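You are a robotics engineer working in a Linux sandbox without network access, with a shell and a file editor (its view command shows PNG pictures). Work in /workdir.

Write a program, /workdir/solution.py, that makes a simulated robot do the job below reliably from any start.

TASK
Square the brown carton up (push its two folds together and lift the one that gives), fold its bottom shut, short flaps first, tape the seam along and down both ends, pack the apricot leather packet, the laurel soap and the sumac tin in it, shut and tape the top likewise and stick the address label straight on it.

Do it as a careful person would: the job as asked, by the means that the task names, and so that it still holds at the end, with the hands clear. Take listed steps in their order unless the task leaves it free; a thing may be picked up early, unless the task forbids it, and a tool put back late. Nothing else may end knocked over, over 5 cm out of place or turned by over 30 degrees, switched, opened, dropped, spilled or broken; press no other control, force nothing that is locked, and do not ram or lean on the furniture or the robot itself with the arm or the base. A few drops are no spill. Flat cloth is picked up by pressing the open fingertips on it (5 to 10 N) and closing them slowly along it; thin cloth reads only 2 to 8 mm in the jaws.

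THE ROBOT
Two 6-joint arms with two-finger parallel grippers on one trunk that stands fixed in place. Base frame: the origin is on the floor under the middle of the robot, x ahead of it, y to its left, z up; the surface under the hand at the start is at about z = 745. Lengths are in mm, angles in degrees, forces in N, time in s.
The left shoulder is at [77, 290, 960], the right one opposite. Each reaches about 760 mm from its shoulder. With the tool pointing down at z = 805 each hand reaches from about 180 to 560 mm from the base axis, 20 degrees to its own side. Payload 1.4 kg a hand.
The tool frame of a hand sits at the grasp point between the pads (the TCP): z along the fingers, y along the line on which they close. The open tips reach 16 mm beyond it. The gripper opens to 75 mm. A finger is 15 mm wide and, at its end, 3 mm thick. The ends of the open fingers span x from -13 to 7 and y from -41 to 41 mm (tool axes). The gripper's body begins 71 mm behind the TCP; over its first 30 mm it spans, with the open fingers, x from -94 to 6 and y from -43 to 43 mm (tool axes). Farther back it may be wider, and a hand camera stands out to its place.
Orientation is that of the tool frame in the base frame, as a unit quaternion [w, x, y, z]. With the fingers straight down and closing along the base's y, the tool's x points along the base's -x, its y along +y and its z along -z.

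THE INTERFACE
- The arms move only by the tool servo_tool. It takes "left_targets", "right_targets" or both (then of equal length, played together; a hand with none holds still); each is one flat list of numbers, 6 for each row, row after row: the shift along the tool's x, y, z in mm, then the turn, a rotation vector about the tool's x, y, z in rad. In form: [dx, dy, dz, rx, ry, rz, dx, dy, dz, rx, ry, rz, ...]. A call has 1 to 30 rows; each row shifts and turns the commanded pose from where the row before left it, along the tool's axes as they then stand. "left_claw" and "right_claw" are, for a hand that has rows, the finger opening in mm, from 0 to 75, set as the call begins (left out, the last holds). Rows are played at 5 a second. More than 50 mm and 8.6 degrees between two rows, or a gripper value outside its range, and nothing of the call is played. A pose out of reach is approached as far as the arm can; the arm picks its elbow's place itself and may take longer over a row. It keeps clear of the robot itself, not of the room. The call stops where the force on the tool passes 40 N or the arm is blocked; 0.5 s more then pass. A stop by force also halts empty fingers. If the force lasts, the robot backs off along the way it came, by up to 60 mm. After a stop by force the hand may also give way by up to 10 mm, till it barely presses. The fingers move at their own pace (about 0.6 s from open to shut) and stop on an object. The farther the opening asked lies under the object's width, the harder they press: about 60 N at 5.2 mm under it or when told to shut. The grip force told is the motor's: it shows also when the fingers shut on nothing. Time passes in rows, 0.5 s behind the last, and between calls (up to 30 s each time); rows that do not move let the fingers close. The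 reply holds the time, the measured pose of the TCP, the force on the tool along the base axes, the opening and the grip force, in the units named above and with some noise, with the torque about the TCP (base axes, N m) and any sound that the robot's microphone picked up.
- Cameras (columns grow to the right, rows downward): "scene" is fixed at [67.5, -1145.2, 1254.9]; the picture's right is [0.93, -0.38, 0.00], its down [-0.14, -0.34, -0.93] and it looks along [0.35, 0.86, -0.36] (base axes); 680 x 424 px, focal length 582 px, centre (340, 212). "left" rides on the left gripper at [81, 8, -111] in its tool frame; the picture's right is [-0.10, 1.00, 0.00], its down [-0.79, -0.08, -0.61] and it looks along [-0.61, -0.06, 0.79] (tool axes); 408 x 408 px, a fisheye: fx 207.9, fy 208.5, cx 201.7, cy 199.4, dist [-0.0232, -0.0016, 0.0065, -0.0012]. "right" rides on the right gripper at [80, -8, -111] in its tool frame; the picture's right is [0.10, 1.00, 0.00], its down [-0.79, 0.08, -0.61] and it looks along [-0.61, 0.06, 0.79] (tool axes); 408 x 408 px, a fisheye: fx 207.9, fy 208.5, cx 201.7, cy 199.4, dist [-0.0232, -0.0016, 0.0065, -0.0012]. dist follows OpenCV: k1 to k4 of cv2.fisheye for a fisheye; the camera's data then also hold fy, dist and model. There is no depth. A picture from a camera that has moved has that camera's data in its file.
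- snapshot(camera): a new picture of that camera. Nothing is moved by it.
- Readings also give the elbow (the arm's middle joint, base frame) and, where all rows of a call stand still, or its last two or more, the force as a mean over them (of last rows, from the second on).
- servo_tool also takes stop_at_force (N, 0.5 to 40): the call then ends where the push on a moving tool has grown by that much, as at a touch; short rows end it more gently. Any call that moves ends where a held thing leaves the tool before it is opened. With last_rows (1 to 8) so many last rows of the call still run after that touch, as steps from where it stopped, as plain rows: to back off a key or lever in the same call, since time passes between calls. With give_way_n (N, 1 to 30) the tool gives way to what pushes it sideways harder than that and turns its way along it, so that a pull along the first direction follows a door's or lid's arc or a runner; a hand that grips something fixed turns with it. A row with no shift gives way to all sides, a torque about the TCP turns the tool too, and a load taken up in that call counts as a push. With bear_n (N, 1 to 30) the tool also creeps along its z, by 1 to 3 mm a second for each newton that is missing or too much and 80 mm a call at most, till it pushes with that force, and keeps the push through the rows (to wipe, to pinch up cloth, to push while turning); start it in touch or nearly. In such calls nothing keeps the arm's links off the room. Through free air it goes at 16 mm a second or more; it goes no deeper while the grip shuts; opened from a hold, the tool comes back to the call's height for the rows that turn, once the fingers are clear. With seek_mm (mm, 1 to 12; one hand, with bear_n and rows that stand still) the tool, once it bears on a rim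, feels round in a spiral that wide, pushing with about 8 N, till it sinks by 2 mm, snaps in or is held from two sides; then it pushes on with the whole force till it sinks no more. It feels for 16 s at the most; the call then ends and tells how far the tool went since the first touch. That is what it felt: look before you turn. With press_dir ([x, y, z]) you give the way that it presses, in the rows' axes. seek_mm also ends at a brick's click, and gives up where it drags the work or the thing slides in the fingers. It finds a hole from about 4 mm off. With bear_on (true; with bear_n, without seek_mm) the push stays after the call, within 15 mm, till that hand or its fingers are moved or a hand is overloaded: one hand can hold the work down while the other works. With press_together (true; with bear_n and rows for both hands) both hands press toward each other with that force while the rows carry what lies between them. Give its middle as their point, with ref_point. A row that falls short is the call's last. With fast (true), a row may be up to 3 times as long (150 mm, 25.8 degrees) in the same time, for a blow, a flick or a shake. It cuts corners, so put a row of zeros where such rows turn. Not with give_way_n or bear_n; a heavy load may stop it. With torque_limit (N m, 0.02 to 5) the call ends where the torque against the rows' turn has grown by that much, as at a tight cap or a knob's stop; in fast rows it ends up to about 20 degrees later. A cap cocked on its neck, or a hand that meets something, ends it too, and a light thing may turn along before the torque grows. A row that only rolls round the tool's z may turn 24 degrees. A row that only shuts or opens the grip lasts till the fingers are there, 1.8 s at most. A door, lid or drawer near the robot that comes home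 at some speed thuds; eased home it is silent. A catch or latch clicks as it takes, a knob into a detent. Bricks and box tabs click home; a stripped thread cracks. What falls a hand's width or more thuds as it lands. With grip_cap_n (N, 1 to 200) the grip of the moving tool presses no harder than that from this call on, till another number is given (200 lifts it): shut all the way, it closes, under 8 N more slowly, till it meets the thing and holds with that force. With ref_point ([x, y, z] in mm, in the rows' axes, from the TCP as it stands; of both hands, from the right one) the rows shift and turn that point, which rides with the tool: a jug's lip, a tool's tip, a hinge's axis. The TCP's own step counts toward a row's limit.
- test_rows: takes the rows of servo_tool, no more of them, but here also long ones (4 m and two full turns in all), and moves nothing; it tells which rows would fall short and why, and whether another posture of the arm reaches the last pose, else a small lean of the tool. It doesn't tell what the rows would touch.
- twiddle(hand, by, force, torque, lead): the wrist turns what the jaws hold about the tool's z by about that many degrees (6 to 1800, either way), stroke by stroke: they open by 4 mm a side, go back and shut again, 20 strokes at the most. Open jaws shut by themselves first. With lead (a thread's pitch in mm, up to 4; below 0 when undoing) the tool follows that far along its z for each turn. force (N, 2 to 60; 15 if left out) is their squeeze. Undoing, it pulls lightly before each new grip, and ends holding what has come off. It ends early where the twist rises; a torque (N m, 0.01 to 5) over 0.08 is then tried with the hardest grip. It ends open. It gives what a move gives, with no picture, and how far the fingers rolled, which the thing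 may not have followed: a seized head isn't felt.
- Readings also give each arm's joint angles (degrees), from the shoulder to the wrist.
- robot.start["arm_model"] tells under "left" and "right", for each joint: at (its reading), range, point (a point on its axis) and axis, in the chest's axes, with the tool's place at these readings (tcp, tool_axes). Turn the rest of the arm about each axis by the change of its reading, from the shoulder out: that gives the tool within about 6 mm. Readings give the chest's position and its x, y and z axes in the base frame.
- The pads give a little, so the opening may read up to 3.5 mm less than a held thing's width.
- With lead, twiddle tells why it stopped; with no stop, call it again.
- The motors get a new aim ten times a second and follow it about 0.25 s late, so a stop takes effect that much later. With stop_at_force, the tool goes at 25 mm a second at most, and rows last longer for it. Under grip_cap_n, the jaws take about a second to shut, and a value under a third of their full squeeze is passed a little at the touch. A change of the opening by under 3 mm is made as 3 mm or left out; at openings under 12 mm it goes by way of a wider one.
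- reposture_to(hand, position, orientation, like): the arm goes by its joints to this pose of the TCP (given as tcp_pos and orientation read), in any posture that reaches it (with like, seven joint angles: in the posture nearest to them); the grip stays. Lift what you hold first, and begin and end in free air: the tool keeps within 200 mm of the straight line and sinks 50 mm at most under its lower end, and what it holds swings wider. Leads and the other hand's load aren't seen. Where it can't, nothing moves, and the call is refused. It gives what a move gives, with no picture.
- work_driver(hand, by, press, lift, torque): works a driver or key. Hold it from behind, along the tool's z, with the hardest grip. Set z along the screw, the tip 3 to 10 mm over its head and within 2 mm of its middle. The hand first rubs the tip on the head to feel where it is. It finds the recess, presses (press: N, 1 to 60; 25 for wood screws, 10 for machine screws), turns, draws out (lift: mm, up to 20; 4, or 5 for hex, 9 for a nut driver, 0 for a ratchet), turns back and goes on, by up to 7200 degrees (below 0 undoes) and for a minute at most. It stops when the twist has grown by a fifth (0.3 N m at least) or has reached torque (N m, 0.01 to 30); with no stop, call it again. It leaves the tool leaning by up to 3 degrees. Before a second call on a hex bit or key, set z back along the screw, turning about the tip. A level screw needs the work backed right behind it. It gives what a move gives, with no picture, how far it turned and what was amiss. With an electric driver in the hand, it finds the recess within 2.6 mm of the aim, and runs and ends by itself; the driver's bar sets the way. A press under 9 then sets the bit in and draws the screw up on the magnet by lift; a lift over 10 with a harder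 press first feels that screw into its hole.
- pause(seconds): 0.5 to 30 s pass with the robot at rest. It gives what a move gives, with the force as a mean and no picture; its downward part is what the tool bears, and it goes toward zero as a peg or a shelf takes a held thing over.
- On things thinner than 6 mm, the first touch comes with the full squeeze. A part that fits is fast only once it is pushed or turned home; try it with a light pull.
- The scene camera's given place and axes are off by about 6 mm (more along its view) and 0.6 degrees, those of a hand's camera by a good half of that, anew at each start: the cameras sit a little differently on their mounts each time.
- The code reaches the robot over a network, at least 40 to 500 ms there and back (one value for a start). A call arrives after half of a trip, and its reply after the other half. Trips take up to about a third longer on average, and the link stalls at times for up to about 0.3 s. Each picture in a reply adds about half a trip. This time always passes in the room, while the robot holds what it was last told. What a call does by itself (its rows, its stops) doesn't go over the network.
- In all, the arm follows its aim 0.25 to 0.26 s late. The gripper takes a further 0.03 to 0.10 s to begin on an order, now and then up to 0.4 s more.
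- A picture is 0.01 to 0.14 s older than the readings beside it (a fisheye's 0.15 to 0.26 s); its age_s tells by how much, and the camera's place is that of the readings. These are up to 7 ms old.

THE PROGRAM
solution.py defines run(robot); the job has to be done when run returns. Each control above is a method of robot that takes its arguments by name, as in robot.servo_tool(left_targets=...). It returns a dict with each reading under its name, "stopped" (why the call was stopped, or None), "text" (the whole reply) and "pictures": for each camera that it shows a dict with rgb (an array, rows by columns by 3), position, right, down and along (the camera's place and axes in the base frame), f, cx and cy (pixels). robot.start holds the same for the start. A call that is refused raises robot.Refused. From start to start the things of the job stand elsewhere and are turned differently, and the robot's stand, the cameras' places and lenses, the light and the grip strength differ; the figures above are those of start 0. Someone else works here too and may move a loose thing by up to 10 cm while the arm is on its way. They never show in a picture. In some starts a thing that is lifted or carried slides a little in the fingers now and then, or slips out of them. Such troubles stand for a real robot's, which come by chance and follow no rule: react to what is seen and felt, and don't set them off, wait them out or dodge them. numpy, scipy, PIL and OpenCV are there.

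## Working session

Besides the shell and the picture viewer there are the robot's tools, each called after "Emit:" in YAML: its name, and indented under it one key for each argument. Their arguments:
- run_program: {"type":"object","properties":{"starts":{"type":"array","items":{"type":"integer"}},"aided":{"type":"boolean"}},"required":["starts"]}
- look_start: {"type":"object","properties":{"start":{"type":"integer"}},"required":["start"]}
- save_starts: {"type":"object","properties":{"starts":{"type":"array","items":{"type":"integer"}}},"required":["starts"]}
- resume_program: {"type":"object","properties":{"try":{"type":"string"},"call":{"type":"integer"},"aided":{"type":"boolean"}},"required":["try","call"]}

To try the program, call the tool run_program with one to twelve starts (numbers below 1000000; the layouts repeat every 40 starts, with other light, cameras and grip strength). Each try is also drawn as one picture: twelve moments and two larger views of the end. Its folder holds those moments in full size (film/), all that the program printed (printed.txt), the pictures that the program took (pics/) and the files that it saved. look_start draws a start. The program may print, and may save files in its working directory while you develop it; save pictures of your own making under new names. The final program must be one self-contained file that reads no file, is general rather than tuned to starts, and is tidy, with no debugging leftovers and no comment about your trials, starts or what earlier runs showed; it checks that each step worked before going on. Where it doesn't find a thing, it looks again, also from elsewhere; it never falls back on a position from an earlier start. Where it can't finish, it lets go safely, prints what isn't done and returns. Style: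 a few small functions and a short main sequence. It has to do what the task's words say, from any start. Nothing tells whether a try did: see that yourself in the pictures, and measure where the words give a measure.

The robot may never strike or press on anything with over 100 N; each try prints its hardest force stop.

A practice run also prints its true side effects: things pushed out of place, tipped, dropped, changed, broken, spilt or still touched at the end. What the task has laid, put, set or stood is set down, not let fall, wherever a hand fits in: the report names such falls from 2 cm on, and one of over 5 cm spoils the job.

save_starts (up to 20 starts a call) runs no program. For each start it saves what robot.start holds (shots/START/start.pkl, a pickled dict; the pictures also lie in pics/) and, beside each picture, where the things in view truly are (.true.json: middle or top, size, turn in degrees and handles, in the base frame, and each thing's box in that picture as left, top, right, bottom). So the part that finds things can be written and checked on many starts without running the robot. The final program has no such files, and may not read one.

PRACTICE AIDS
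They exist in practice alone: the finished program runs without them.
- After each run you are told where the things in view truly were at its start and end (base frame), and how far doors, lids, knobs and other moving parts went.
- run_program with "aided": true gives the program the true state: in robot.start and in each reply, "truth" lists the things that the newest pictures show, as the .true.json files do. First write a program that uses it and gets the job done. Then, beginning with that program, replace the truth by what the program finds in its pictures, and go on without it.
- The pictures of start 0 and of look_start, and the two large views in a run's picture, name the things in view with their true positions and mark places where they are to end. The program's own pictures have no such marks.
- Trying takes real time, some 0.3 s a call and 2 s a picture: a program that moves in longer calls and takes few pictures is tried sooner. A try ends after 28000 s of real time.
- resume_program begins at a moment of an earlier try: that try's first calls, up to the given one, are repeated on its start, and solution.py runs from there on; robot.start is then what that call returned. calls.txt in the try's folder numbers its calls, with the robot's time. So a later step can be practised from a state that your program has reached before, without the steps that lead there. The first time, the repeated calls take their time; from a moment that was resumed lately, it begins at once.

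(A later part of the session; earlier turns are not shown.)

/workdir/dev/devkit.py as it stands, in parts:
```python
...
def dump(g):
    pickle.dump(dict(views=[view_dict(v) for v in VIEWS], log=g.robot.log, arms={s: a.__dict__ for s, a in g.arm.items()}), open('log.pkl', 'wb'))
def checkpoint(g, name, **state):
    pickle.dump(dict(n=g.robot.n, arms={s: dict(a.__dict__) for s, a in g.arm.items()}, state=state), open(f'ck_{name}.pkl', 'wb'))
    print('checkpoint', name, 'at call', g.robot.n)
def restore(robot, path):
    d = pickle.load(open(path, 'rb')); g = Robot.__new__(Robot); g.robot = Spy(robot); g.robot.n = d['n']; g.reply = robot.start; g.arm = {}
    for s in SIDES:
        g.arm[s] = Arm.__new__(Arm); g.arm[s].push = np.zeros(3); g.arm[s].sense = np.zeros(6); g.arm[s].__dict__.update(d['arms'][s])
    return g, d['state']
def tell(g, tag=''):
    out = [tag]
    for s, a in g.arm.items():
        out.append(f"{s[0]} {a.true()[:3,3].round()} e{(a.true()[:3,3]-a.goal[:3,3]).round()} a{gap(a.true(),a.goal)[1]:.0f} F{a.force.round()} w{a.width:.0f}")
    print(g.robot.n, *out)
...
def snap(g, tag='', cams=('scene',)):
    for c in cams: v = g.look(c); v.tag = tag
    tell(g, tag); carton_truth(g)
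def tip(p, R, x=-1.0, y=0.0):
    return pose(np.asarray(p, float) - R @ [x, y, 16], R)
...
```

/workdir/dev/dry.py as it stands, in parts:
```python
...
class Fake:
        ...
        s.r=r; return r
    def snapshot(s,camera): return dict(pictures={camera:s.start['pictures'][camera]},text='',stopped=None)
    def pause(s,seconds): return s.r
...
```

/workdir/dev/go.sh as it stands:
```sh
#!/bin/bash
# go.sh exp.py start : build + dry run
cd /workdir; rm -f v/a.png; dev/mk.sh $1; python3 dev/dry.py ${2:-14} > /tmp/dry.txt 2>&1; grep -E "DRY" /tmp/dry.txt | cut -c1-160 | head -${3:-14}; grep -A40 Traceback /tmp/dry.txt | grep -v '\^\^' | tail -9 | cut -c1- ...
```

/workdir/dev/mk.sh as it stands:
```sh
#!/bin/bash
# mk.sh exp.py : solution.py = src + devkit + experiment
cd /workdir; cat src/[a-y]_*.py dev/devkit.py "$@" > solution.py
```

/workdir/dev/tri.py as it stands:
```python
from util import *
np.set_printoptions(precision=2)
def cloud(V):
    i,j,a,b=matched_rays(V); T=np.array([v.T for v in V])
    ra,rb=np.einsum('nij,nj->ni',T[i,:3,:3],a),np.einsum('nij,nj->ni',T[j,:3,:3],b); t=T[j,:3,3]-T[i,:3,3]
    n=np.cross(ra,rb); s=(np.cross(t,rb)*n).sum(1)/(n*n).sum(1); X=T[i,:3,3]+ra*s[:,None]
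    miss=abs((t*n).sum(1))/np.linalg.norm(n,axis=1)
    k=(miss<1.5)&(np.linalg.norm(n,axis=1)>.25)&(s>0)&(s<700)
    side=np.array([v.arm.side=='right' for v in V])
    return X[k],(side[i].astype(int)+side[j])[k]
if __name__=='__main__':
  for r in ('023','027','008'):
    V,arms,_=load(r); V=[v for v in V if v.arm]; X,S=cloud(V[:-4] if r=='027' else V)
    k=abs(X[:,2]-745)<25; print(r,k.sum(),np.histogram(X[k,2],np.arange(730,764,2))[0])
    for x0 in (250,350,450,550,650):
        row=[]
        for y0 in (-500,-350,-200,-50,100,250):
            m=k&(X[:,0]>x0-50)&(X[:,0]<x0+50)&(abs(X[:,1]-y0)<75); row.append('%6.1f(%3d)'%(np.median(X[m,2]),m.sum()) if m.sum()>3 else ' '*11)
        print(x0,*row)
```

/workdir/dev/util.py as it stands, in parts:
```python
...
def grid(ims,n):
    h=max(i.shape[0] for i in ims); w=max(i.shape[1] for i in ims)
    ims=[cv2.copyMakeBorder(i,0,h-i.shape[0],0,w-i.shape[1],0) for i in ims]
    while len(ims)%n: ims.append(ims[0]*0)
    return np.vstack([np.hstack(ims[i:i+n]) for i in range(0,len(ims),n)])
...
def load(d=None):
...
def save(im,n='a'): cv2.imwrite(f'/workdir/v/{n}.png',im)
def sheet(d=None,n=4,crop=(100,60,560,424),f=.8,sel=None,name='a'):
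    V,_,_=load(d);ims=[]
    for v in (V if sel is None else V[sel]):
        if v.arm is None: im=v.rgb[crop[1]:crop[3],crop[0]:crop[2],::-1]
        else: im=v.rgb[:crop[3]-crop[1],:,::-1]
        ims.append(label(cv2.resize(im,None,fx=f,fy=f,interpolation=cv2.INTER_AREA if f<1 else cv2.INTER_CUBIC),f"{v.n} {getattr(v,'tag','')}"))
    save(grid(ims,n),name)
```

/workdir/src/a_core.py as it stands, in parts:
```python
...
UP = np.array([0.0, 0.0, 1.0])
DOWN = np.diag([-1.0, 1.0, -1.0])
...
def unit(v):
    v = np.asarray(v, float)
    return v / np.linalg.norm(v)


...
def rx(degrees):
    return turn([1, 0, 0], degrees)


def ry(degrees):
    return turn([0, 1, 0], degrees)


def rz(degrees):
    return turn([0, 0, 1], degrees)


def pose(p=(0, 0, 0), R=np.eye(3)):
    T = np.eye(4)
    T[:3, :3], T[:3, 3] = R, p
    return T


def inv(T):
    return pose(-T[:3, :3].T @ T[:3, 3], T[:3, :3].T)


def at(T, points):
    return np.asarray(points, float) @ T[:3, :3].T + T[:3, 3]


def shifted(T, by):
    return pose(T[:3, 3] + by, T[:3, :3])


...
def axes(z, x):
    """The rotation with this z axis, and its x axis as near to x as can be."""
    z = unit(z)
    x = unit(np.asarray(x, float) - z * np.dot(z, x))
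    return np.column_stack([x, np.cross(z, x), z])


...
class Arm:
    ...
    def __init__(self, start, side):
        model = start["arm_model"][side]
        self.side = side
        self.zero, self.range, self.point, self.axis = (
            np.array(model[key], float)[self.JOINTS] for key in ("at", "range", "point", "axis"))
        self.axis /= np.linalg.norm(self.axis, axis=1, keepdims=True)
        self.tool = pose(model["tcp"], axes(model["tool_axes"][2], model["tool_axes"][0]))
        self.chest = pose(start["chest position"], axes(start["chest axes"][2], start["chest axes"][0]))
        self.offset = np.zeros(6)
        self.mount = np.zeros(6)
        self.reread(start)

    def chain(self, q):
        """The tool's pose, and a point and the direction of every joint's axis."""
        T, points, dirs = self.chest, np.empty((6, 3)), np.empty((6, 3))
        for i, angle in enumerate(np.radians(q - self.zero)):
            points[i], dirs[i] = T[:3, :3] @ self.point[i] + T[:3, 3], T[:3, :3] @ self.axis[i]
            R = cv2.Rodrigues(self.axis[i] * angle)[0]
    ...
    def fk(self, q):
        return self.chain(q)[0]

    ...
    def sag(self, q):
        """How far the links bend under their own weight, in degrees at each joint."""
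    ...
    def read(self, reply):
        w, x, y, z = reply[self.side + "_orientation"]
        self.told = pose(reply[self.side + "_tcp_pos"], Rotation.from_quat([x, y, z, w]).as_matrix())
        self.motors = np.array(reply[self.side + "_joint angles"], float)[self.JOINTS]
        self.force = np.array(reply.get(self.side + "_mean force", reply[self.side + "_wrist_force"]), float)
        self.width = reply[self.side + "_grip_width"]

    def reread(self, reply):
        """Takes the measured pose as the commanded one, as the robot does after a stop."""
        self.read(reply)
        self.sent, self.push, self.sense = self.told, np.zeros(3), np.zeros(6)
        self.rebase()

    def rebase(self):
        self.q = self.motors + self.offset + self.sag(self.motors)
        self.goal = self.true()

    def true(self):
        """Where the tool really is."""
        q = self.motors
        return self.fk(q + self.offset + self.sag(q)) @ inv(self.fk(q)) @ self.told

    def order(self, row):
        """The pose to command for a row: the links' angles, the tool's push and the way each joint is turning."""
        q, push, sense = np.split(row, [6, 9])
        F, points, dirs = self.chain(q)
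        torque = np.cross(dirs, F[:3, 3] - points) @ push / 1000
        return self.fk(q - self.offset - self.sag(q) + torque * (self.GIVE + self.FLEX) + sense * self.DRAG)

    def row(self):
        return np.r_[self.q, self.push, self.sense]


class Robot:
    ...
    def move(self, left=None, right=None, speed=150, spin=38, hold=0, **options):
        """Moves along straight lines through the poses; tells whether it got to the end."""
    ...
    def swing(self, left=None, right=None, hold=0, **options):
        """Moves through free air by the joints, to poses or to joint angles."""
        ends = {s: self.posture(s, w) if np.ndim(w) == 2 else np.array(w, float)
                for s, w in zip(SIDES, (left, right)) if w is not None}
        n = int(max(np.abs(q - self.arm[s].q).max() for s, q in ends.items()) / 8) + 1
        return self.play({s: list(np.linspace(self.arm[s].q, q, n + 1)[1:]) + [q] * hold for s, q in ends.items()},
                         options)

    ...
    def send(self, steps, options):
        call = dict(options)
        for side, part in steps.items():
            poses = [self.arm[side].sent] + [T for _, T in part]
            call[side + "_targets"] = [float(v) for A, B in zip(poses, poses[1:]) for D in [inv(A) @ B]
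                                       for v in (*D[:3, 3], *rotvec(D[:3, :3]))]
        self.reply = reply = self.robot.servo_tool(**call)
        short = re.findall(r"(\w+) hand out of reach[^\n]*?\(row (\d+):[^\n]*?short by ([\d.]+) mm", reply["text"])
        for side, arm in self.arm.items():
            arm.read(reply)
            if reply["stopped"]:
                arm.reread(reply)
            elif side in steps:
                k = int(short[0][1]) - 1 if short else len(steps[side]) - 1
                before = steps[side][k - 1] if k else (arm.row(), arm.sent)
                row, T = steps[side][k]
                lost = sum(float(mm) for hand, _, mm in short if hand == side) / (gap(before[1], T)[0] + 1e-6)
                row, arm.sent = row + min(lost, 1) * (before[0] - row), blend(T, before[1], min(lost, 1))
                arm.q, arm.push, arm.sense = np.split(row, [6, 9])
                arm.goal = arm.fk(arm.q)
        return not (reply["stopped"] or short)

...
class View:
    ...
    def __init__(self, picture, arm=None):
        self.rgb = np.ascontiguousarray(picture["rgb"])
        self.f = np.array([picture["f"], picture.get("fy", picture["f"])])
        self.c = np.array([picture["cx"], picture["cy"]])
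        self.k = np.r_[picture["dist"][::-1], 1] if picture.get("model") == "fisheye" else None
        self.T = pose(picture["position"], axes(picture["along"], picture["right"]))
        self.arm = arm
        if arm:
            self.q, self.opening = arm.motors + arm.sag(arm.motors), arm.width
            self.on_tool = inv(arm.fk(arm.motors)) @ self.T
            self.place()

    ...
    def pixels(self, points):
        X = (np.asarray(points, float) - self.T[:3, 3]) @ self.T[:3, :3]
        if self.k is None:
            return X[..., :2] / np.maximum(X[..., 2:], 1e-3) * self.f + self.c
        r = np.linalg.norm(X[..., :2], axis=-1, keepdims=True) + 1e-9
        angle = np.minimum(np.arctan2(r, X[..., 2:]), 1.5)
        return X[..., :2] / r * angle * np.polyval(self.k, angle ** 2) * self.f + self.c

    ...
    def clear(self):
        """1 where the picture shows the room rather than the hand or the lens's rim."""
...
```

Emit:
resume_program:
  try: "033_start14"
  call: 68
  aided: true

```text
start 14: the program ran to its end; ended at 144 s after 25 calls; force stops 0; side effects: none; picture: runs/034_start14/film.png
truly, at the start (base frame, mm): apricot leather packet middle [402.0, 390.0, 760.0], turned -170.0 degrees; brown carton inside top [446.0, -24.0, 823.0], turned -90.0 degrees; laurel soap middle [360.0, -362.0, 766.0], turned -90.0 degrees; sumac tin middle [460.0, -366.0, 763.0], turned -94.0 degrees; address label middle [427.0, 255.0, 825.0], turned -170.0 degrees; brown carton back bottom flap middle [402.0, -174.0, 756.0], turned to 0.0 degrees (shut 90.0, open 0.0); brown carton right bottom flap middle [406.0, -209.0, 749.0], turned to -0.0 degrees (shut 90.0, open 0.0); brown carton left bottom flap middle [406.0,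 11.0, 753.0], turned to 0.0 degrees (shut 90.0, open 0.0); label feeder middle [433.0, 222.0, 787.0], turned -170.0 degrees; brown carton front bottom flap middle [402.0, -24.0, 747.0], turned to 0.0 degrees (shut 90.0, open 0.0); brown carton back wall middle [496.0, -173.0, 756.0], turned to 178.0 degrees (shut 90.0, open 0.0); brown carton right wall middle [496.0, -209.0, 749.0], turned to 2.0 degrees (shut 90.0, open 0.0); brown carton left wall middle [495.0, 12.0, 753.0], turned to 2.0 degrees (shut 90.0, open 0.0); label tray middle [420.0, 297.0, 751.0], turned -170.0 degrees; brown carton back top flap middle [590.0, -173.0, 756.0], turned to 0.0 degrees (shut 90.0, open 0.0); brown carton right top flap middle [586.0, -208.0, 749.0], turned to -0.0 degrees (shut 90.0, open 0.0)
truly, at the end (base frame, mm): brown carton middle [505.0, -17.0, 747.0], turned -87.0 degrees; apricot leather packet middle [402.0, 391.0, 760.0], turned -169.0 degrees; brown carton inside top [455.0, -19.0, 823.0], turned -87.0 degrees; laurel soap middle [360.0, -362.0, 766.0], turned -90.0 degrees; sumac tin middle [460.0, -366.0, 763.0], turned -94.0 degrees; address label middle [427.0, 259.0, 825.0], turned -169.0 degrees; brown carton left wall middle [501.0, 68.0, 819.0], turned to 69.1 degrees (shut 90.0, open 0.0); brown carton back wall middle [507.0, -70.0, 891.0], turned to 110.9 degrees (shut 90.0, open 0.0); brown carton left bottom flap middle [411.0, 63.0, 819.0], turned to 0.5 degrees (shut 90.0, open 0.0); label feeder middle [433.0, 226.0, 787.0], turned -169.0 degrees; brown carton right wall middle [511.0, -155.0, 818.0], turned to 69.1 degrees (shut 90.0, open 0.0); brown carton back bottom flap middle [418.0, -74.0, 909.0], turned to -29.1 degrees (shut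 90.0, open 0.0); brown carton left top flap middle [591.0, 72.0, 819.0], turned to -0.0 degrees (shut 90.0, open 0.0); brown carton right bottom flap middle [422.0, -159.0, 818.0], turned to -0.0 degrees (shut 90.0, open 0.0); brown carton back top flap middle [601.0, -66.0, 891.0], turned to 0.0 degrees (shut 90.0, open 0.0); brown carton right top flap middle [601.0, -151.0, 818.0], turned to -0.0 degrees (shut 90.0, open 0.0)
truly, parts that move: brown carton back bottom flap turns from 90 (shut) to 0 (open) degrees: 0 at the start, -61 to 0 on the way, -29.1 at the end; brown carton right bottom flap turns from 90 (shut) to 0 (open) degrees: -0 at the start, -0 to -0 on the way, -0 at the end; brown carton left bottom flap turns from 90 (shut) to 0 (open) degrees: 0 at the start, 0 to 1.7 on the way, 0.5 at the end; brown carton front bottom flap turns from 90 (shut) to 0 (open) degrees: 0 at the start, -0.3 to 1.3 on the way, 1.3 at the end; brown carton back wall turns from 90 (shut) to 0 (open) degrees: 178 at the start, 58.9 to 178 on the way, 110.9 at the end; brown carton right wall turns from 90 (shut) to 0 (open) degrees: 2 at the start, 2 to 121.1 on the way, 69.1 at the end; brown carton left wall turns from 90 (shut) to 0 (open) degrees: 2 at the start, 2 to 121.1 on the way, 69.1 at the end; brown carton back top flap turns from 90 (shut) to 0 (open) degrees: 0 at the start, 0 to 0 on the way, 0 at the end
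72 ready l [478.  98. 759.] e[-1.  1. -0.] a0 F[-3.  2.  1.] w0 r [ 493. -304.  766.] e[-1.  0. -1.] a0 F[-1.  0.  2.] w0
     B174 Bb-30 Bt0 C[507 -20 747]y-87t0 Fb0 L6 Lb0 Lt0 R6 Rb-0 Rt-0
73  l [478.  88. 761.] e[-0.  1.  0.] a0 F[-2.  1.  0.] w0 r [ 492. -292.  767.] e[-2. -0.  0.] a0 F[-2. -0. -1.] w0
75 9 l [477.  82. 761.] e[-1. -5.  1.] a1 F[-4.  9.  3.] w0 r [ 493. -286.  771.] e[-2.  5. -1.] a1 F[ 6. -6. -0.] w0
     B172 Bb-30 Bt0 C[507 -19 747]y-87t0 Fb0 L8 Lb0 Lt0 R8 Rb-0 Rt-0
77 20 l [473.  83. 761.] e[-5. -4.  1.] a1 F[-1.  9.  1.] w0 r [ 493. -277.  799.] e[-1.  8. -0.] a2 F[ 4. -9.  0.] w0
     B161 Bb-30 Bt0 C[504 -18 747]y-86t0 Fb0 L19 Lb0 Lt0 R19 Rb-0 Rt-0
79 40 l [471.  84. 761.] e[-8. -3.  1.] a2 F[-3. 11.  1.] w0 r [ 492. -250.  847.] e[-1. 10.  2.] a3 F[ 6. -7.  5.] w0
     B140 Bb-30 Bt0 C[502 -17 747]y-86t0 Fb0 L40 Lb0 Lt0 R40 Rb-0 Rt-0
81 65 l [468.  86. 758.] e[-10.  -4.  -1.] a2 F[-2.  7. -1.] w0 r [ 491. -188.  892.] e[-1. 22.  7.] a5 F[ 1. -5.  7.] w0
     B109 Bb-30 Bt0 C[501 -20 747]y-85t0 Fb0 L71 Lb0 Lt0 R71 Rb-0 Rt-0
83 85 l [468.  79. 760.] e[-10. -14.   2.] a3 F[ 2.  2. -1.] w0 r [ 489. -137.  901.] e[-2. 23.  2.] a5 F[-2. -5.  6.] w0
     B83 Bb-30 Bt0 C[503 -31 749]y-84t1 Fb0 L97 Lb0 Lt0 R97 Rb-0 Rt-0
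checkpoint open85 at call 83
84  l [471.  84. 759.] e[-7. -9.  1.] a3 F[-8. -2. -0.] w0 r [ 488. -132.  898.] e[-2. 20. -2.] a5 F[-0. -5. 15.] w0
86 alone l [474. 133. 875.] e[-3.  4. -2.] a1 F[ 7. -0. -1.] w0 r [ 479. -112.  871.] e[-12.  40. -29.] a10 F[-0. -1.  7.] w0
     B70 Bb-29 Bt0 C[504 -23 747]y-85t0 Fb0 L110 Lb0 Lt-0 R110 Rb-0 Rt-0
88 105 l [479. 146. 871.] e[ 2. 17. -6.] a3 F[ 2.  3. -2.] w0 r [ 475. -101.  865.] e[-15.   7. -30.] a7 F[-1. -5.  6.] w0
     B64 Bb-29 Bt0 C[507 -24 749]y-87t1 Fb1 L116 Lb0 Lt-0 R116 Rb-0 Rt-0
90 118 l [482. 154. 869.] e[ 4. 25. -8.] a5 F[ 2.  4. -2.] w0 r [477. -92. 863.] e[-12. -16. -20.] a6 F[-2. -7.  5.] w0
     B59 Bb-29 Bt0 C[508 -25 750]y-88t2 Fb1 L121 Lb0 Lt-0 R121 Rb-0 Rt-0
93 free l [475. 136. 874.] e[-2.  7. -3.] a1 F[ 1.  0. -1.] w0 r [ 491. -187.  942.] e[-1. -0.  2.] a0 F[3. 2. 0.] w0
     B111 Bb-29 Bt0 C[505 -17 747]y-87t0 L69 Lb0 Lt-0 R69 Rb-0 Rt-0
checkpoint free at call 93
```

```bash
cd /workdir
cd dev; python3 -c "
from util import *
sheet(n=4,crop=(150,100,520,380),f=.85,sel=slice(3,None))"
```

```text
(no output)
```

View /workdir/v/a.png

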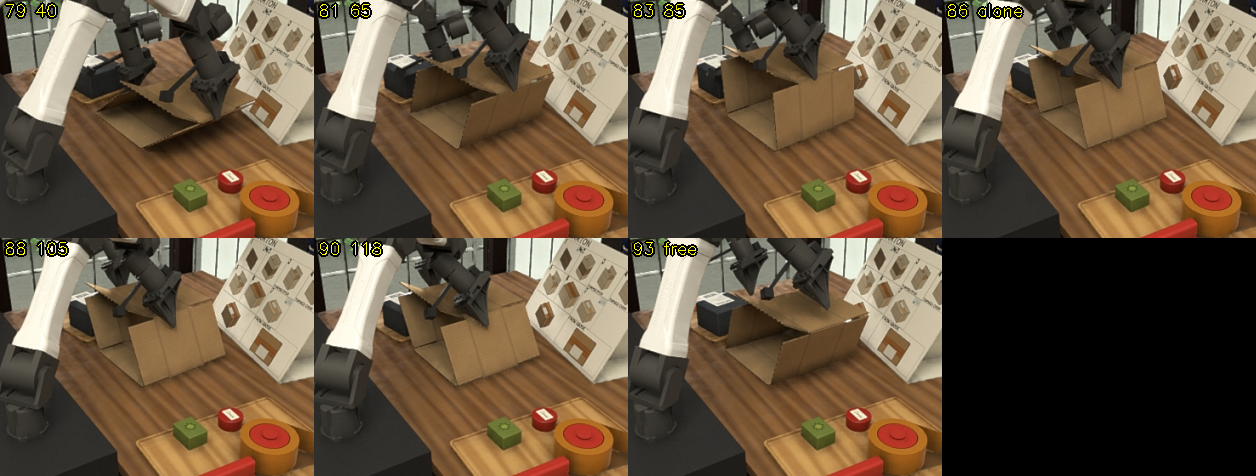

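```bash
cd /workdir; cat > dev/e19.py <<'E'
def run(robot):
    g, st = restore(robot, '/workdir/runs/033_start14/ck_free.pkl')
    try:
        B = pose([487, -28, 744], rz(-88.3))   # x = u, y = v
        A = B[:3, :3] @ rz(90)
        RL = lambda a, t=10: A @ rx(-a) @ ry(-t) @ DOWN
        L = lambda u, z, a: tip(at(B, [u, 0, z]), RL(a))
        def Rr(th, lean, du=0):
            c, s = np.cos(np.radians(th)), np.sin(np.radians(th)); R = RL(lean, 15)
            return pose(at(B, [110 + 150 * c + 3.6 * s + du, 5, 3.6 + 150 * s + 2]) - R @ [-1, 4.5, -2], R)
        g.move(left=shifted(g.arm['left'].goal, [0, 0, 30]), left_push=[0, 0, 0], right=shifted(Rr(7, 10, 12), [0, 0, 80]), right_claw=0)
        g.move(left=L(-124, 25, 5), right=shifted(Rr(7, 10, 12), [0, 0, 25]))
        g.move(left=L(-124, 0, 5), right=Rr(7, 10, 12), speed=30)
        g.move(left=L(-114, 1, 5), right=Rr(7, 10), speed=20); tell(g)
        def F(h, v): return A @ [0, h, -v]
        for th, f, ll, lr in ((9, 7, 5, 10), (20, 9, 5, 12), (40, 7, 5, 18), (65, 5.3, 15, 28), (92, 4.7, 35, 38)):
            psi = np.arctan2(150 * np.sin(np.radians(th)), 220 + 150 * np.cos(np.radians(th)))
            du = 130 * (1 - np.cos(np.radians(th))) if th > 30 else 0
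            g.move(left=L(-114 + du, 1 if th < 30 else 4, ll), right=Rr(th, lr, du), left_push=F(-f * np.cos(psi), f * np.sin(-psi) * 0), right_push=F(f * np.cos(psi), f * np.sin(psi)), speed=40); snap(g, th)
        g.move(left=L(-114 + du, 4, 35), right=Rr(96, 40, du), left_push=F(0, 0), right_push=F(3.5, 8), speed=10); tell(g)
        g.move(left=[L(-200 + du, 100, 35), tip([380, 250, 940], DOWN)]); snap(g, 'alone')
        for th, h, v in ((110, 1.8, 8), (130, 1, 7), (148, 0, 6)):
            g.move(right=Rr(th, 40, du), right_push=F(h, v), speed=40); snap(g, th)
        g.move(right=[Rr(t, 40, du) for t in (130, 110, 90)], right_push=F(0, 0), speed=60)
        g.move(right=shifted(Rr(90, 30, du + 30), [0, 0, 30]), hold=5); snap(g, 'free')
        g.robot.pause(seconds=20); snap(g, 'later')
        checkpoint(g, 'free', B=B)
    finally: dump(g)
E
dev/go.sh dev/e19.py 14
```

```text
built
```

Emit:
resume_program:
  try: "033_start14"
  call: 68
  aided: true

```text
start 14: the program ran to its end; ended at 169 s after 28 calls; force stops 0; side effects: none; picture: runs/035_start14/film.png
truly, at the start (base frame, mm): apricot leather packet middle [402.0, 390.0, 760.0], turned -170.0 degrees; brown carton inside top [446.0, -24.0, 823.0], turned -90.0 degrees; laurel soap middle [360.0, -362.0, 766.0], turned -90.0 degrees; sumac tin middle [460.0, -366.0, 763.0], turned -94.0 degrees; address label middle [427.0, 255.0, 825.0], turned -170.0 degrees; brown carton back bottom flap middle [402.0, -174.0, 756.0], turned to 0.0 degrees (shut 90.0, open 0.0); brown carton right bottom flap middle [406.0, -209.0, 749.0], turned to -0.0 degrees (shut 90.0, open 0.0); brown carton left bottom flap middle [406.0, 11.0, 753.0], turned to 0.0 degrees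 (shut 90.0, open 0.0); label feeder middle [433.0, 222.0, 787.0], turned -170.0 degrees; brown carton front bottom flap middle [402.0, -24.0, 747.0], turned to 0.0 degrees (shut 90.0, open 0.0); brown carton back wall middle [496.0, -173.0, 756.0], turned to 178.0 degrees (shut 90.0, open 0.0); brown carton right wall middle [496.0, -209.0, 749.0], turned to 2.0 degrees (shut 90.0, open 0.0); brown carton left wall middle [495.0, 12.0, 753.0], turned to 2.0 degrees (shut 90.0, open 0.0); label tray middle [420.0, 297.0, 751.0], turned -170.0 degrees; brown carton back top flap middle [590.0, -173.0, 756.0], turned to 0.0 degrees (shut 90.0, open 0.0); brown carton right top flap middle [586.0, -208.0, 749.0], turned to -0.0 degrees (shut 90.0, open 0.0)
truly, at the end (base frame, mm): brown carton middle [508.0, -135.0, 747.0], turned -86.0 degrees; brown carton inside top [459.0, -138.0, 823.0], turned -86.0 degrees; laurel soap middle [360.0, -362.0, 766.0], turned -90.0 degrees; sumac tin middle [460.0, -366.0, 763.0], turned -94.0 degrees; address label middle [427.0, 255.0, 825.0], turned -170.0 degrees; brown carton right wall middle [517.0, -247.0, 824.0], turned to 89.0 degrees (shut 90.0, open 0.0); brown carton right bottom flap middle [427.0, -254.0, 823.0], turned to -0.0 degrees (shut 90.0, open 0.0); brown carton right top flap middle [607.0, -240.0, 823.0], turned to -0.0 degrees (shut 90.0, open 0.0); brown carton back wall middle [509.0, -137.0, 900.0], turned to 91.0 degrees (shut 90.0, open 0.0); brown carton back bottom flap middle [420.0, -144.0, 919.0], turned to -29.3 degrees (shut 90.0, open 0.0); label feeder middle [433.0, 222.0, 787.0], turned -170.0 degrees; brown carton back top flap middle [602.0, -130.0, 900.0], turned to 0.0 degrees (shut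 90.0, open 0.0); label tray middle [420.0, 297.0, 751.0], turned -170.0 degrees; tape gun tray middle [420.0, -449.0, 751.0], turned -94.0 degrees; red tape gun middle [416.0, -493.0, 779.0], turned -4.0 degrees; brown carton front bottom flap middle [415.0, -142.0, 747.0], turned to 0.0 degrees (shut 90.0, open 0.0)
truly, parts that move: brown carton back bottom flap turns from 90 (shut) to 0 (open) degrees: 0 at the start, -29.5 to 0 on the way, -29.3 at the end; brown carton right bottom flap turns from 90 (shut) to 0 (open) degrees: -0 at the start, -0 to -0 on the way, -0 at the end; brown carton left bottom flap turns from 90 (shut) to 0 (open) degrees: 0 at the start, 0 to 0.6 on the way, 0.5 at the end; brown carton front bottom flap turns from 90 (shut) to 0 (open) degrees: 0 at the start, 0 to 0 on the way, 0 at the end; brown carton back wall turns from 90 (shut) to 0 (open) degrees: 178 at the start, 45 to 178 on the way, 91 at the end; brown carton right wall turns from 90 (shut) to 0 (open) degrees: 2 at the start, 2 to 135 on the way, 89 at the end; brown carton left wall turns from 90 (shut) to 0 (open) degrees: 2 at the start, 2 to 135 on the way, 135 at the end; brown carton back top flap turns from 90 (shut) to 0 (open) degrees: 0 at the start, 0 to 0 on the way, 0 at the end
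72  l [480.  87. 761.] e[0. 0. 0.] a0 F[-9.  4.  1.] w0 r [ 498. -291.  766.] e[-2.  1. -0.] a0 F[-2. -0. -1.] w0
74 9 l [478.  83. 761.] e[-1. -4.  1.] a1 F[0. 7. 2.] w0 r [ 498. -286.  770.] e[-1.  5. -1.] a1 F[ 4. -7. -2.] w0
     B172 Bb-30 C[506 -18 747]y-87t0 Fb0 L8 Lb0 Lt0 R8 Rb-0 Rt-0
76 20 l [472.  84. 762.] e[-8. -4.  1.] a2 F[-2.  8. -0.] w0 r [ 499. -277.  799.] e[-0.  8. -1.] a2 F[ 0. -9.  0.] w0
     B161 Bb-30 C[502 -17 747]y-86t0 Fb0 L19 Lb0 Lt0 R19 Rb-0 Rt-0
78 40 l [469.  59. 763.] e[-11.   2.  -0.] a2 F[-4.  7. -0.] w0 r [ 497. -282.  841.] e[-3.  9. -5.] a2 F[ 0. -6.  1.] w0
     B143 Bb-30 Bt0 C[500 -43 747]y-86t0 Fb0 L37 Lb0 Lt0 R37 Rb-0 Rt-0
80 65 l [472.  18. 761.] e[-10.   3.  -2.] a2 F[6. 2. 1.] w0 r [ 497. -276.  883.] e[-2.  9. -3.] a2 F[-5. -5.  0.] w0
     B117 Bb-30 Bt0 C[504 -89 747]y-86t0 Fb0 Ft0 L63 Lb0 Lt0 R63 Rb-0 Rt-0
82 92 l [475. -39. 757.] e[-9.  1. -4.] a2 F[-6.  6.  2.] w0 r [ 497. -266.  900.] e[-1.  9. -1.] a2 F[-1. -2.  2.] w0
     B88 Bb-30 Bt0 C[ 509 -152  747]y-85t0 Fb0 Ft0 L92 Lb0 Lt0 R92 Rb-0 Rt-0
83  l [477. -37. 755.] e[-6.  3. -6.] a2 F[-9.  4.  2.] w0 r [ 496. -248.  896.] e[-2. 17. -4.] a4 F[ 0. -2.  8.] w0
85 alone l [379. 251. 959.] e[-0.  1.  3.] a0 F[ 5. -3.  1.] w0 r [ 496. -248.  896.] e[-2. 17. -4.] a4 F[-2. -3.  8.] w0
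     B81 Bb-30 Bt0 C[ 509 -152  747]y-85t0 Fb0 Ft0 L99 R99 Rb-0 Rt-0
87 110 l [379. 251. 958.] e[0. 1. 2.] a0 F[ 1. -0. -0.] w0 r [ 487. -216.  868.] e[-10.  13. -24.] a5 F[-8. -6.  1.] w0
     B62 Bb-29 Bt0 C[ 508 -144  747]y-86t0 Fb0 Ft0 L118 R118 Rb-0 Rt-0
89 130 l [379. 251. 958.] e[0. 1. 2.] a0 F[ 1. -0.  0.] w0 r [ 485. -175.  842.] e[-12.   8. -24.] a5 F[-8. -7.  1.] w0
     B45 Bb-29 Bt0 C[ 508 -139  747]y-86t0 Fb0 Ft0 L135 R135 Rb-0 Rt-0
91 148 l [379. 251. 958.] e[0. 1. 2.] a0 F[ 1. -1. -1.] w0 r [ 486. -168.  841.] e[ -9. -16.  10.] a4 F[-7. -8.  8.] w0
     B45 Bb-29 Bt0 C[ 508 -135  747]y-86t0 Fb0 Ft0 L135 R135 Rb-0 Rt-0
94 free l [379. 251. 958.] e[0. 1. 2.] a0 F[ 1. -0. -0.] w0 r [ 499. -311.  931.] e[-1.  0.  1.] a0 F[ 1.  0. -1.] w0
     B91 Bb-29 Bt0 C[ 508 -135  747]y-86t0 Fb0 R89 Rb-0 Rt-0
96 later l [379. 251. 958.] e[0. 1. 2.] a0 F[ 1. -0. -0.] w0 r [ 499. -311.  931.] e[-1.  0.  1.] a0 F[ 1.  0. -1.] w0
     B91 Bb-29 Bt0 C[ 508 -135  747]y-86t0 Fb0 R89 Rb-0 Rt-0
checkpoint free at call 96
```

```bash
cd /workdir
cd dev; cat tri2.py | head -30; python3 -c "
from util import *
V,_,_=load('023')
ims=[]
for v in V:
    if v.arm is None: continue
    p=v.pixels([400,-500,780]); d=np.linalg.norm(v.T[:3,3]-[400,-500,780])
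    print(v.n,v.name,v.T[:3,3].round(),p.round(),round(d))
"
```

```text
from tri import *
V,arms,_=load('027'); V=V[:-4]
arms['left'].offset=np.array([2.48,-.05,-.42,.06,2.66,3.76]); arms['right'].offset=np.array([-.57,-.22,.8,2.78,1.92,-2.95])
arms['left'].mount=np.array([0,.02,0,-.25,.51,-3.21]); arms['right'].mount=np.array([-.27,.07,.04,-.82,1.55,2.93])
for v in V: v.place()
for z in (757.4,):
  ims=[]
  for side in SIDES:
    X,Y=np.meshgrid(np.arange(150,750,1.),np.arange(480,-620,-1.)); st=[]
    for v in V:
        if v.arm.side!=side: continue
        uv=v.pixels(np.dstack([X,Y,X*0+z])).astype(np.float32)
        im=cv2.remap(v.rgb,uv,None,cv2.INTER_LINEAR).astype(np.float16); im[cv2.remap(v.clear(),uv,None,cv2.INTER_NEAREST)==0]=np.nan; st.append(im)
    im=np.nan_to_num(np.nanmedian(np.array(st),0)).astype(np.uint8)[:,:,::-1].copy()
    P=lambda x,y:(int(x-150),int(480-y))
    cv2.rectangle(im,P(365,87),P(627,-283),(0,255,0),1)
    for t in truth(14).values():
        if t['name'] in('laurel soap','sumac tin','apricot leather packet'): cv2.drawMarker(im,P(*t['centre'][:2]),(255,255,0),0,14,1)
    ims.append(np.rot90(im))
save(np.vstack(ims))
X,S=cloud(V); k=abs(X[:,2]-745)<25
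for x0 in (250,350,450,550,650):
    row=[]
    for y0 in (-500,-350,-200,-50,100,250):
        m=k&(X[:,0]>x0-50)&(X[:,0]<x0+50)&(abs(X[:,1]-y0)<75); row.append('%6.1f(%3d)'%(np.median(X[m,2]),m.sum()) if m.sum()>3 else ' '*11)
    print(x0,*row)
2 left [ 244.   55. 1025.] [-17. 165.] 626
3 right [ 244. -317. 1078.] [ 91. 162.] 383
5 left [ 362.  184. 1036.] [213. 253.] 731
6 right [ 432. -175. 1059.] [138. 223.] 429
8 left [ 459.  344. 1078.] [252. 322.] 896
9 right [ 331. -245.  996.] [156.  91.] 341
11 left [234. 240. 991.] [123. 183.] 787
12 right [ 320. -216.  999.] [ 5. -5.] 368
14 left [ 246.  295. 1078.] [-35. 200.] 863
15 right [ 256.  -82. 1021.] [ -4. 126.] 504
17 left [ 446.  152. 1065.] [ 143. -102.] 712
18 right [ 375. -193. 1031.] [ 251. -104.] 397
20 left [338. 221. 991.] [-105.  194.] 753
21 right [ 466. -351. 1066.] [281.   2.] 329
23 left [ 320.  187. 1002.] [-81. 125.] 726
24 right [ 239. -255.  985.] [-101.  152.] 358
```

```bash
cd /workdir/dev; cat >> util.py <<'E'
def mosaic(V,x0,x1,y0,y1,z,res=1.,step=50):
    X,Y=np.meshgrid(np.arange(x0,x1,res),np.arange(y1,y0,-res)); st=[]
    for v in V:
        if v.arm is None: continue
        uv=v.pixels(np.dstack([X,Y,X*0+z])).astype(np.float32)
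        im=cv2.remap(v.rgb,uv,None,cv2.INTER_CUBIC).astype(np.float32); im[cv2.remap(v.clear(),uv,None,cv2.INTER_NEAREST)==0]=np.nan; st.append(im)
    import warnings; warnings.simplefilter('ignore')
    im=np.nan_to_num(np.nanmedian(np.array(st),0)).astype(np.uint8)[:,:,::-1].copy()
    for x in range(int(np.ceil(x0/step))*step,x1,step):
        for y in range(int(np.ceil(y0/step))*step,y1,step): cv2.circle(im,(int((x-x0)/res),int((y1-y)/res)),1,(255,255,0),-1)
        cv2.putText(im,str(x),(int((x-x0)/res)-10,10),0,.35,(255,255,255))
    for y in range(int(np.ceil(y0/step))*step,y1,step): cv2.putText(im,str(y),(0,int((y1-y)/res)+4),0,.35,(255,255,255))
    return im
E
python3 -c "
from util import *
V,_,_=load('023')
ims=[mosaic([v],200,580,-600,-400,z,.6,20) for v,z in ((V[1],794),(V[3],803),(V[5],803),(V[13],803))]
save(grid(ims,2))
"
```

```text
(no output)
```

View /workdir/v/a.png

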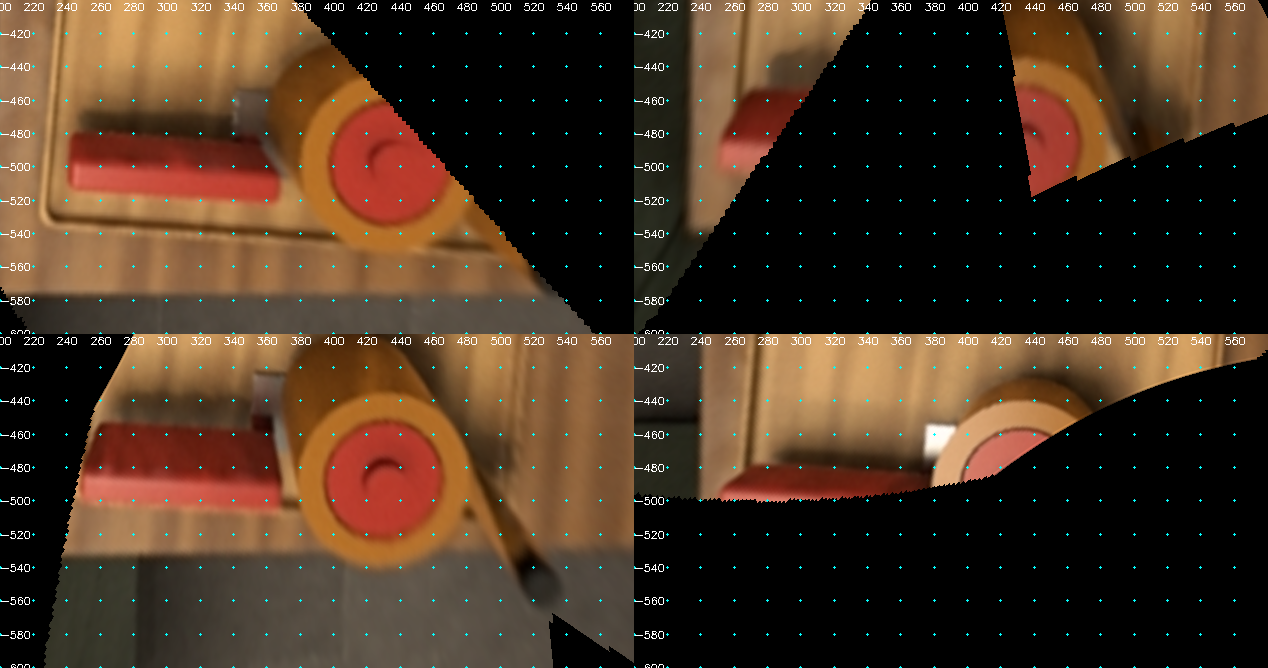

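```bash
cd /workdir; python3 - <<'E'
s=open('src/a_core.py').read()
s=s.replace("""        self.mount = np.zeros(6)
        self.reread(start)
""","""        self.mount = np.zeros(6)
        self.carry()
        self.reread(start)

    def carry(self, weight=0.0, centre=(0, 0, 0), contact=(0, 0, 0)):
        \"\"\"Tells what the hand holds: its weight, and in the tool's axes its centre and the point it pushes with.\"\"\"
        self.weight, self.centre, self.contact = weight, centre, contact
""")
s=s.replace("""        self.sent, self.push, self.sense = self.told, np.zeros(3), np.zeros(6)
        self.rebase()
""","""        self.sent, self.aim, self.push, self.sense = self.told, self.motors, np.zeros(3), np.zeros(6)
        self.rebase()
""")
s=s.replace("""        self.q = self.motors + self.offset + self.sag(self.motors)
        self.goal = self.true()

    def true(self):
        \"\"\"Where the tool really is.\"\"\"
        q = self.motors
        return self.fk(q + self.offset + self.sag(q)) @ inv(self.fk(q)) @ self.told

    def order(self, row):
        \"\"\"The pose to command for a row: the links' angles, the tool's push and the way each joint is turning.\"\"\"
        q, push, sense = np.split(row, [6, 9])
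        F, points, dirs = self.chain(q)
        torque = np.cross(dirs, F[:3, 3] - points) @ push / 1000
        return self.fk(q - self.offset - self.sag(q) + torque * (self.GIVE + self.FLEX) + sense * self.DRAG)
""","""        self.q = self.links() + self.offset
        self.goal = self.true()

    def strain(self):
        \"\"\"The torque that each motor gives beyond the arm's own weight and friction.\"\"\"
        return (self.aim - self.motors - self.sense * self.DRAG) / self.GIVE

    def links(self):
        return self.motors + self.sag(self.motors) - self.FLEX * self.strain()

    def true(self):
        \"\"\"Where the tool really is.\"\"\"
        return self.fk(self.links() + self.offset) @ inv(self.fk(self.motors)) @ self.told

    def aim_for(self, row):
        \"\"\"The motors' aim for a row: the links' angles, the tool's push and the way each joint is turning.\"\"\"
        q, push, sense = np.split(row, [6, 9])
        F, points, dirs = self.chain(q)
        torque = sum(np.cross(dirs, at(F, point) - points) @ force / 1000
                     for point, force in ((self.contact, push), (self.centre, self.weight * UP)))
        return q - self.offset - self.sag(q) + torque * (self.GIVE + self.FLEX) + sense * self.DRAG

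    def order(self, row):
        return self.fk(self.aim_for(row))
""")
s=s.replace("""                arm.goal = arm.fk(arm.q)
""","""                arm.goal, arm.aim = arm.fk(arm.q), arm.aim_for(row)
""")
s=s.replace("self.q, self.opening = arm.motors + arm.sag(arm.motors), arm.width","self.q, self.opening = arm.links(), arm.width")
open('src/a_core.py','w').write(s)
s=open('dev/devkit.py').read()
s=s.replace("g.arm[s].__dict__.update(d['arms'][s])","g.arm[s].carry(); g.arm[s].__dict__.update(d['arms'][s])\n        if 'aim' not in d['arms'][s]: g.arm[s].aim = g.arm[s].aim_for(g.arm[s].row())")
s+='''
def aim(g, side, eye, target, up=(1, 0, 0), off=22):
    """tool pose whose camera is at eye and has the target 'off' degrees above the picture's centre"""
    z = unit(np.subtract(target, eye)); R = axes(z, -np.asarray(up, float)) @ ry(37.6 - off)
    return pose(np.asarray(eye, float) - R @ [81, 8 if side == 'left' else -8, -111], R)
'''
open('dev/devkit.py','w').write(s)
E
cat > dev/e20.py <<'E'
def run(robot):
    g, st = restore(robot, '/workdir/runs/023_start14/ck_survey.pkl')
    try:
        G = pose([432, -490, 745], rz(-5.3)); r = g.arm['right']
        g.swing(left=pose([330, 200, 950], DOWN), right=pose([400, -480, 900], DOWN), right_claw=75)
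        for p, R in (((75, -45, 95), ry(-15)), ((60, -100, 95), rx(25) @ ry(-15)), ((60, 30, 95), rx(-30) @ ry(-15)), ((120, -45, 90), ry(-25)), ((-60, -27, 100), ry(0))):
            g.move(right=G @ pose(p, R @ DOWN), hold=3); snap(g, p, ('right',))
        grip = tip([-85, -27.5, 12], ry(-35) @ DOWN)
        g.move(right=G @ shifted(grip, [0, 0, 60]), right_claw=45); g.move(right=G @ grip, speed=50, hold=2); snap(g, 'on', ('right',))
        g.grip('right', 0, 6); snap(g, 'grip', ('right',))
        held = inv(r.true()) @ G; print(held)
        r.carry(3.5, at(held, [-10, -10, 30]), at(held, [99, -56, 33]))
        g.move(right=shifted(G @ grip, [0, 0, 120]), speed=60, hold=4); snap(g, 'up', ('right', 'scene')); print('strain', r.strain() * 100, 'err', (r.links() + r.offset - r.q) * 10)
        for t in g.robot.last['truth']:
            if 'gun' in t['name']: print(t)
        checkpoint(g, 'up', G=G, held=held)
        U = lambda p, a: pose(p, ry(a) @ rx(90)) @ pose([-99, 56, -33]) @ inv(held)
        g.move(right=U([500, -200, 850], 60), hold=4); print('strain', r.strain() * 100, 'err', (r.links() + r.offset - r.q) * 10, r.q)
        for eye in ((450, -60, 900), (380, -90, 860), (540, -70, 950)):
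            try: g.swing(left=aim(g, 'left', np.add(eye, [-40, 60, 0]), [495, -200, 880], up=(0, 0, 1), off=15), hold=3); snap(g, eye, ('left',))
            except Trouble as e: print('DRY', e)
        snap(g, 'upright'); checkpoint(g, 'upright', G=G, held=held)
    finally: dump(g)
E
sed -i "s/def snapshot(s,camera): return dict(pictures={camera:s.start\['pictures'\]\[camera\]},text='',stopped=None)/def snapshot(s,camera): return dict(pictures={camera:s.start['pictures'][camera]},text='',stopped=None,truth=[])/" dev/dry.py; dev/go.sh dev/e20.py 14; grep strain /tmp/dry.txt
```

```text
Traceback (most recent call last):
  File "/workdir/dev/dry.py", line 54, in <module>
    os.chdir('/tmp'); ns['run'](f)
  File "solution", line 504, in run
  File "solution", line 220, in move
  File "solution", line 228, in solve
Trouble: the right hand cannot reach [ 483. -595.  840.]
built
```

```bash
cd /workdir; python3 - <<'E'
s=open('dev/e20.py').read()
a=s.index("        for p, R in"); b=s.index("        grip =")
s=s[:a]+"""        for p in ((30, -45, 200), (-20, -27, 210)):
            g.move(right=G @ aim(g, 'right', p, [60, -45, 50], off=20), hold=3); snap(g, p, ('right',))
"""+s[b:]
open('dev/e20.py','w').write(s)
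E
dev/go.sh dev/e20.py 14; grep strain /tmp/dry.txt
```

```text
Traceback (most recent call last):
  File "/workdir/dev/dry.py", line 54, in <module>
    os.chdir('/tmp'); ns['run'](f)
  File "solution", line 504, in run
  File "solution", line 220, in move
  File "solution", line 228, in solve
Trouble: the right hand cannot reach [ 484. -517.  851.]
built
```

```bash
cd /workdir; sed -i 's/((30, -45, 200), (-20, -27, 210))/((-25, -45, 190), (-20, -110, 180))/' dev/e20.py; dev/go.sh dev/e20.py 14; grep strain /tmp/dry.txt
```

```text
Traceback (most recent call last):
  File "/workdir/dev/dry.py", line 54, in <module>
    os.chdir('/tmp'); ns['run'](f)
  File "solution", line 504, in run
  File "solution", line 220, in move
  File "solution", line 228, in solve
Trouble: the right hand cannot reach [ 507. -552.  846.]
built
```

```bash
cd /workdir; sed -i 's/((-25, -45, 190), (-20, -110, 180))/((-25, -45, 190), (-70, -95, 170))/' dev/e20.py; dev/go.sh dev/e20.py 14; grep strain /tmp/dry.txt
```

```text
DRY the left hand cannot reach [ 488. -146.  934.]
built
strain [ 16.7  55.9  34.9 -10.9  -4.4   3.1] err [ -1.2 -14.7 -12.6  -9.6 -17.5   0.2]
strain [-16.3  56.2 -33.8  10.4   4.6  -3.1] err [  1.2 -14.9  -6.3 -10.4 -37.9  -4.1] [ -8.4  11.9 106.3  44.   31.   75.7]
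```

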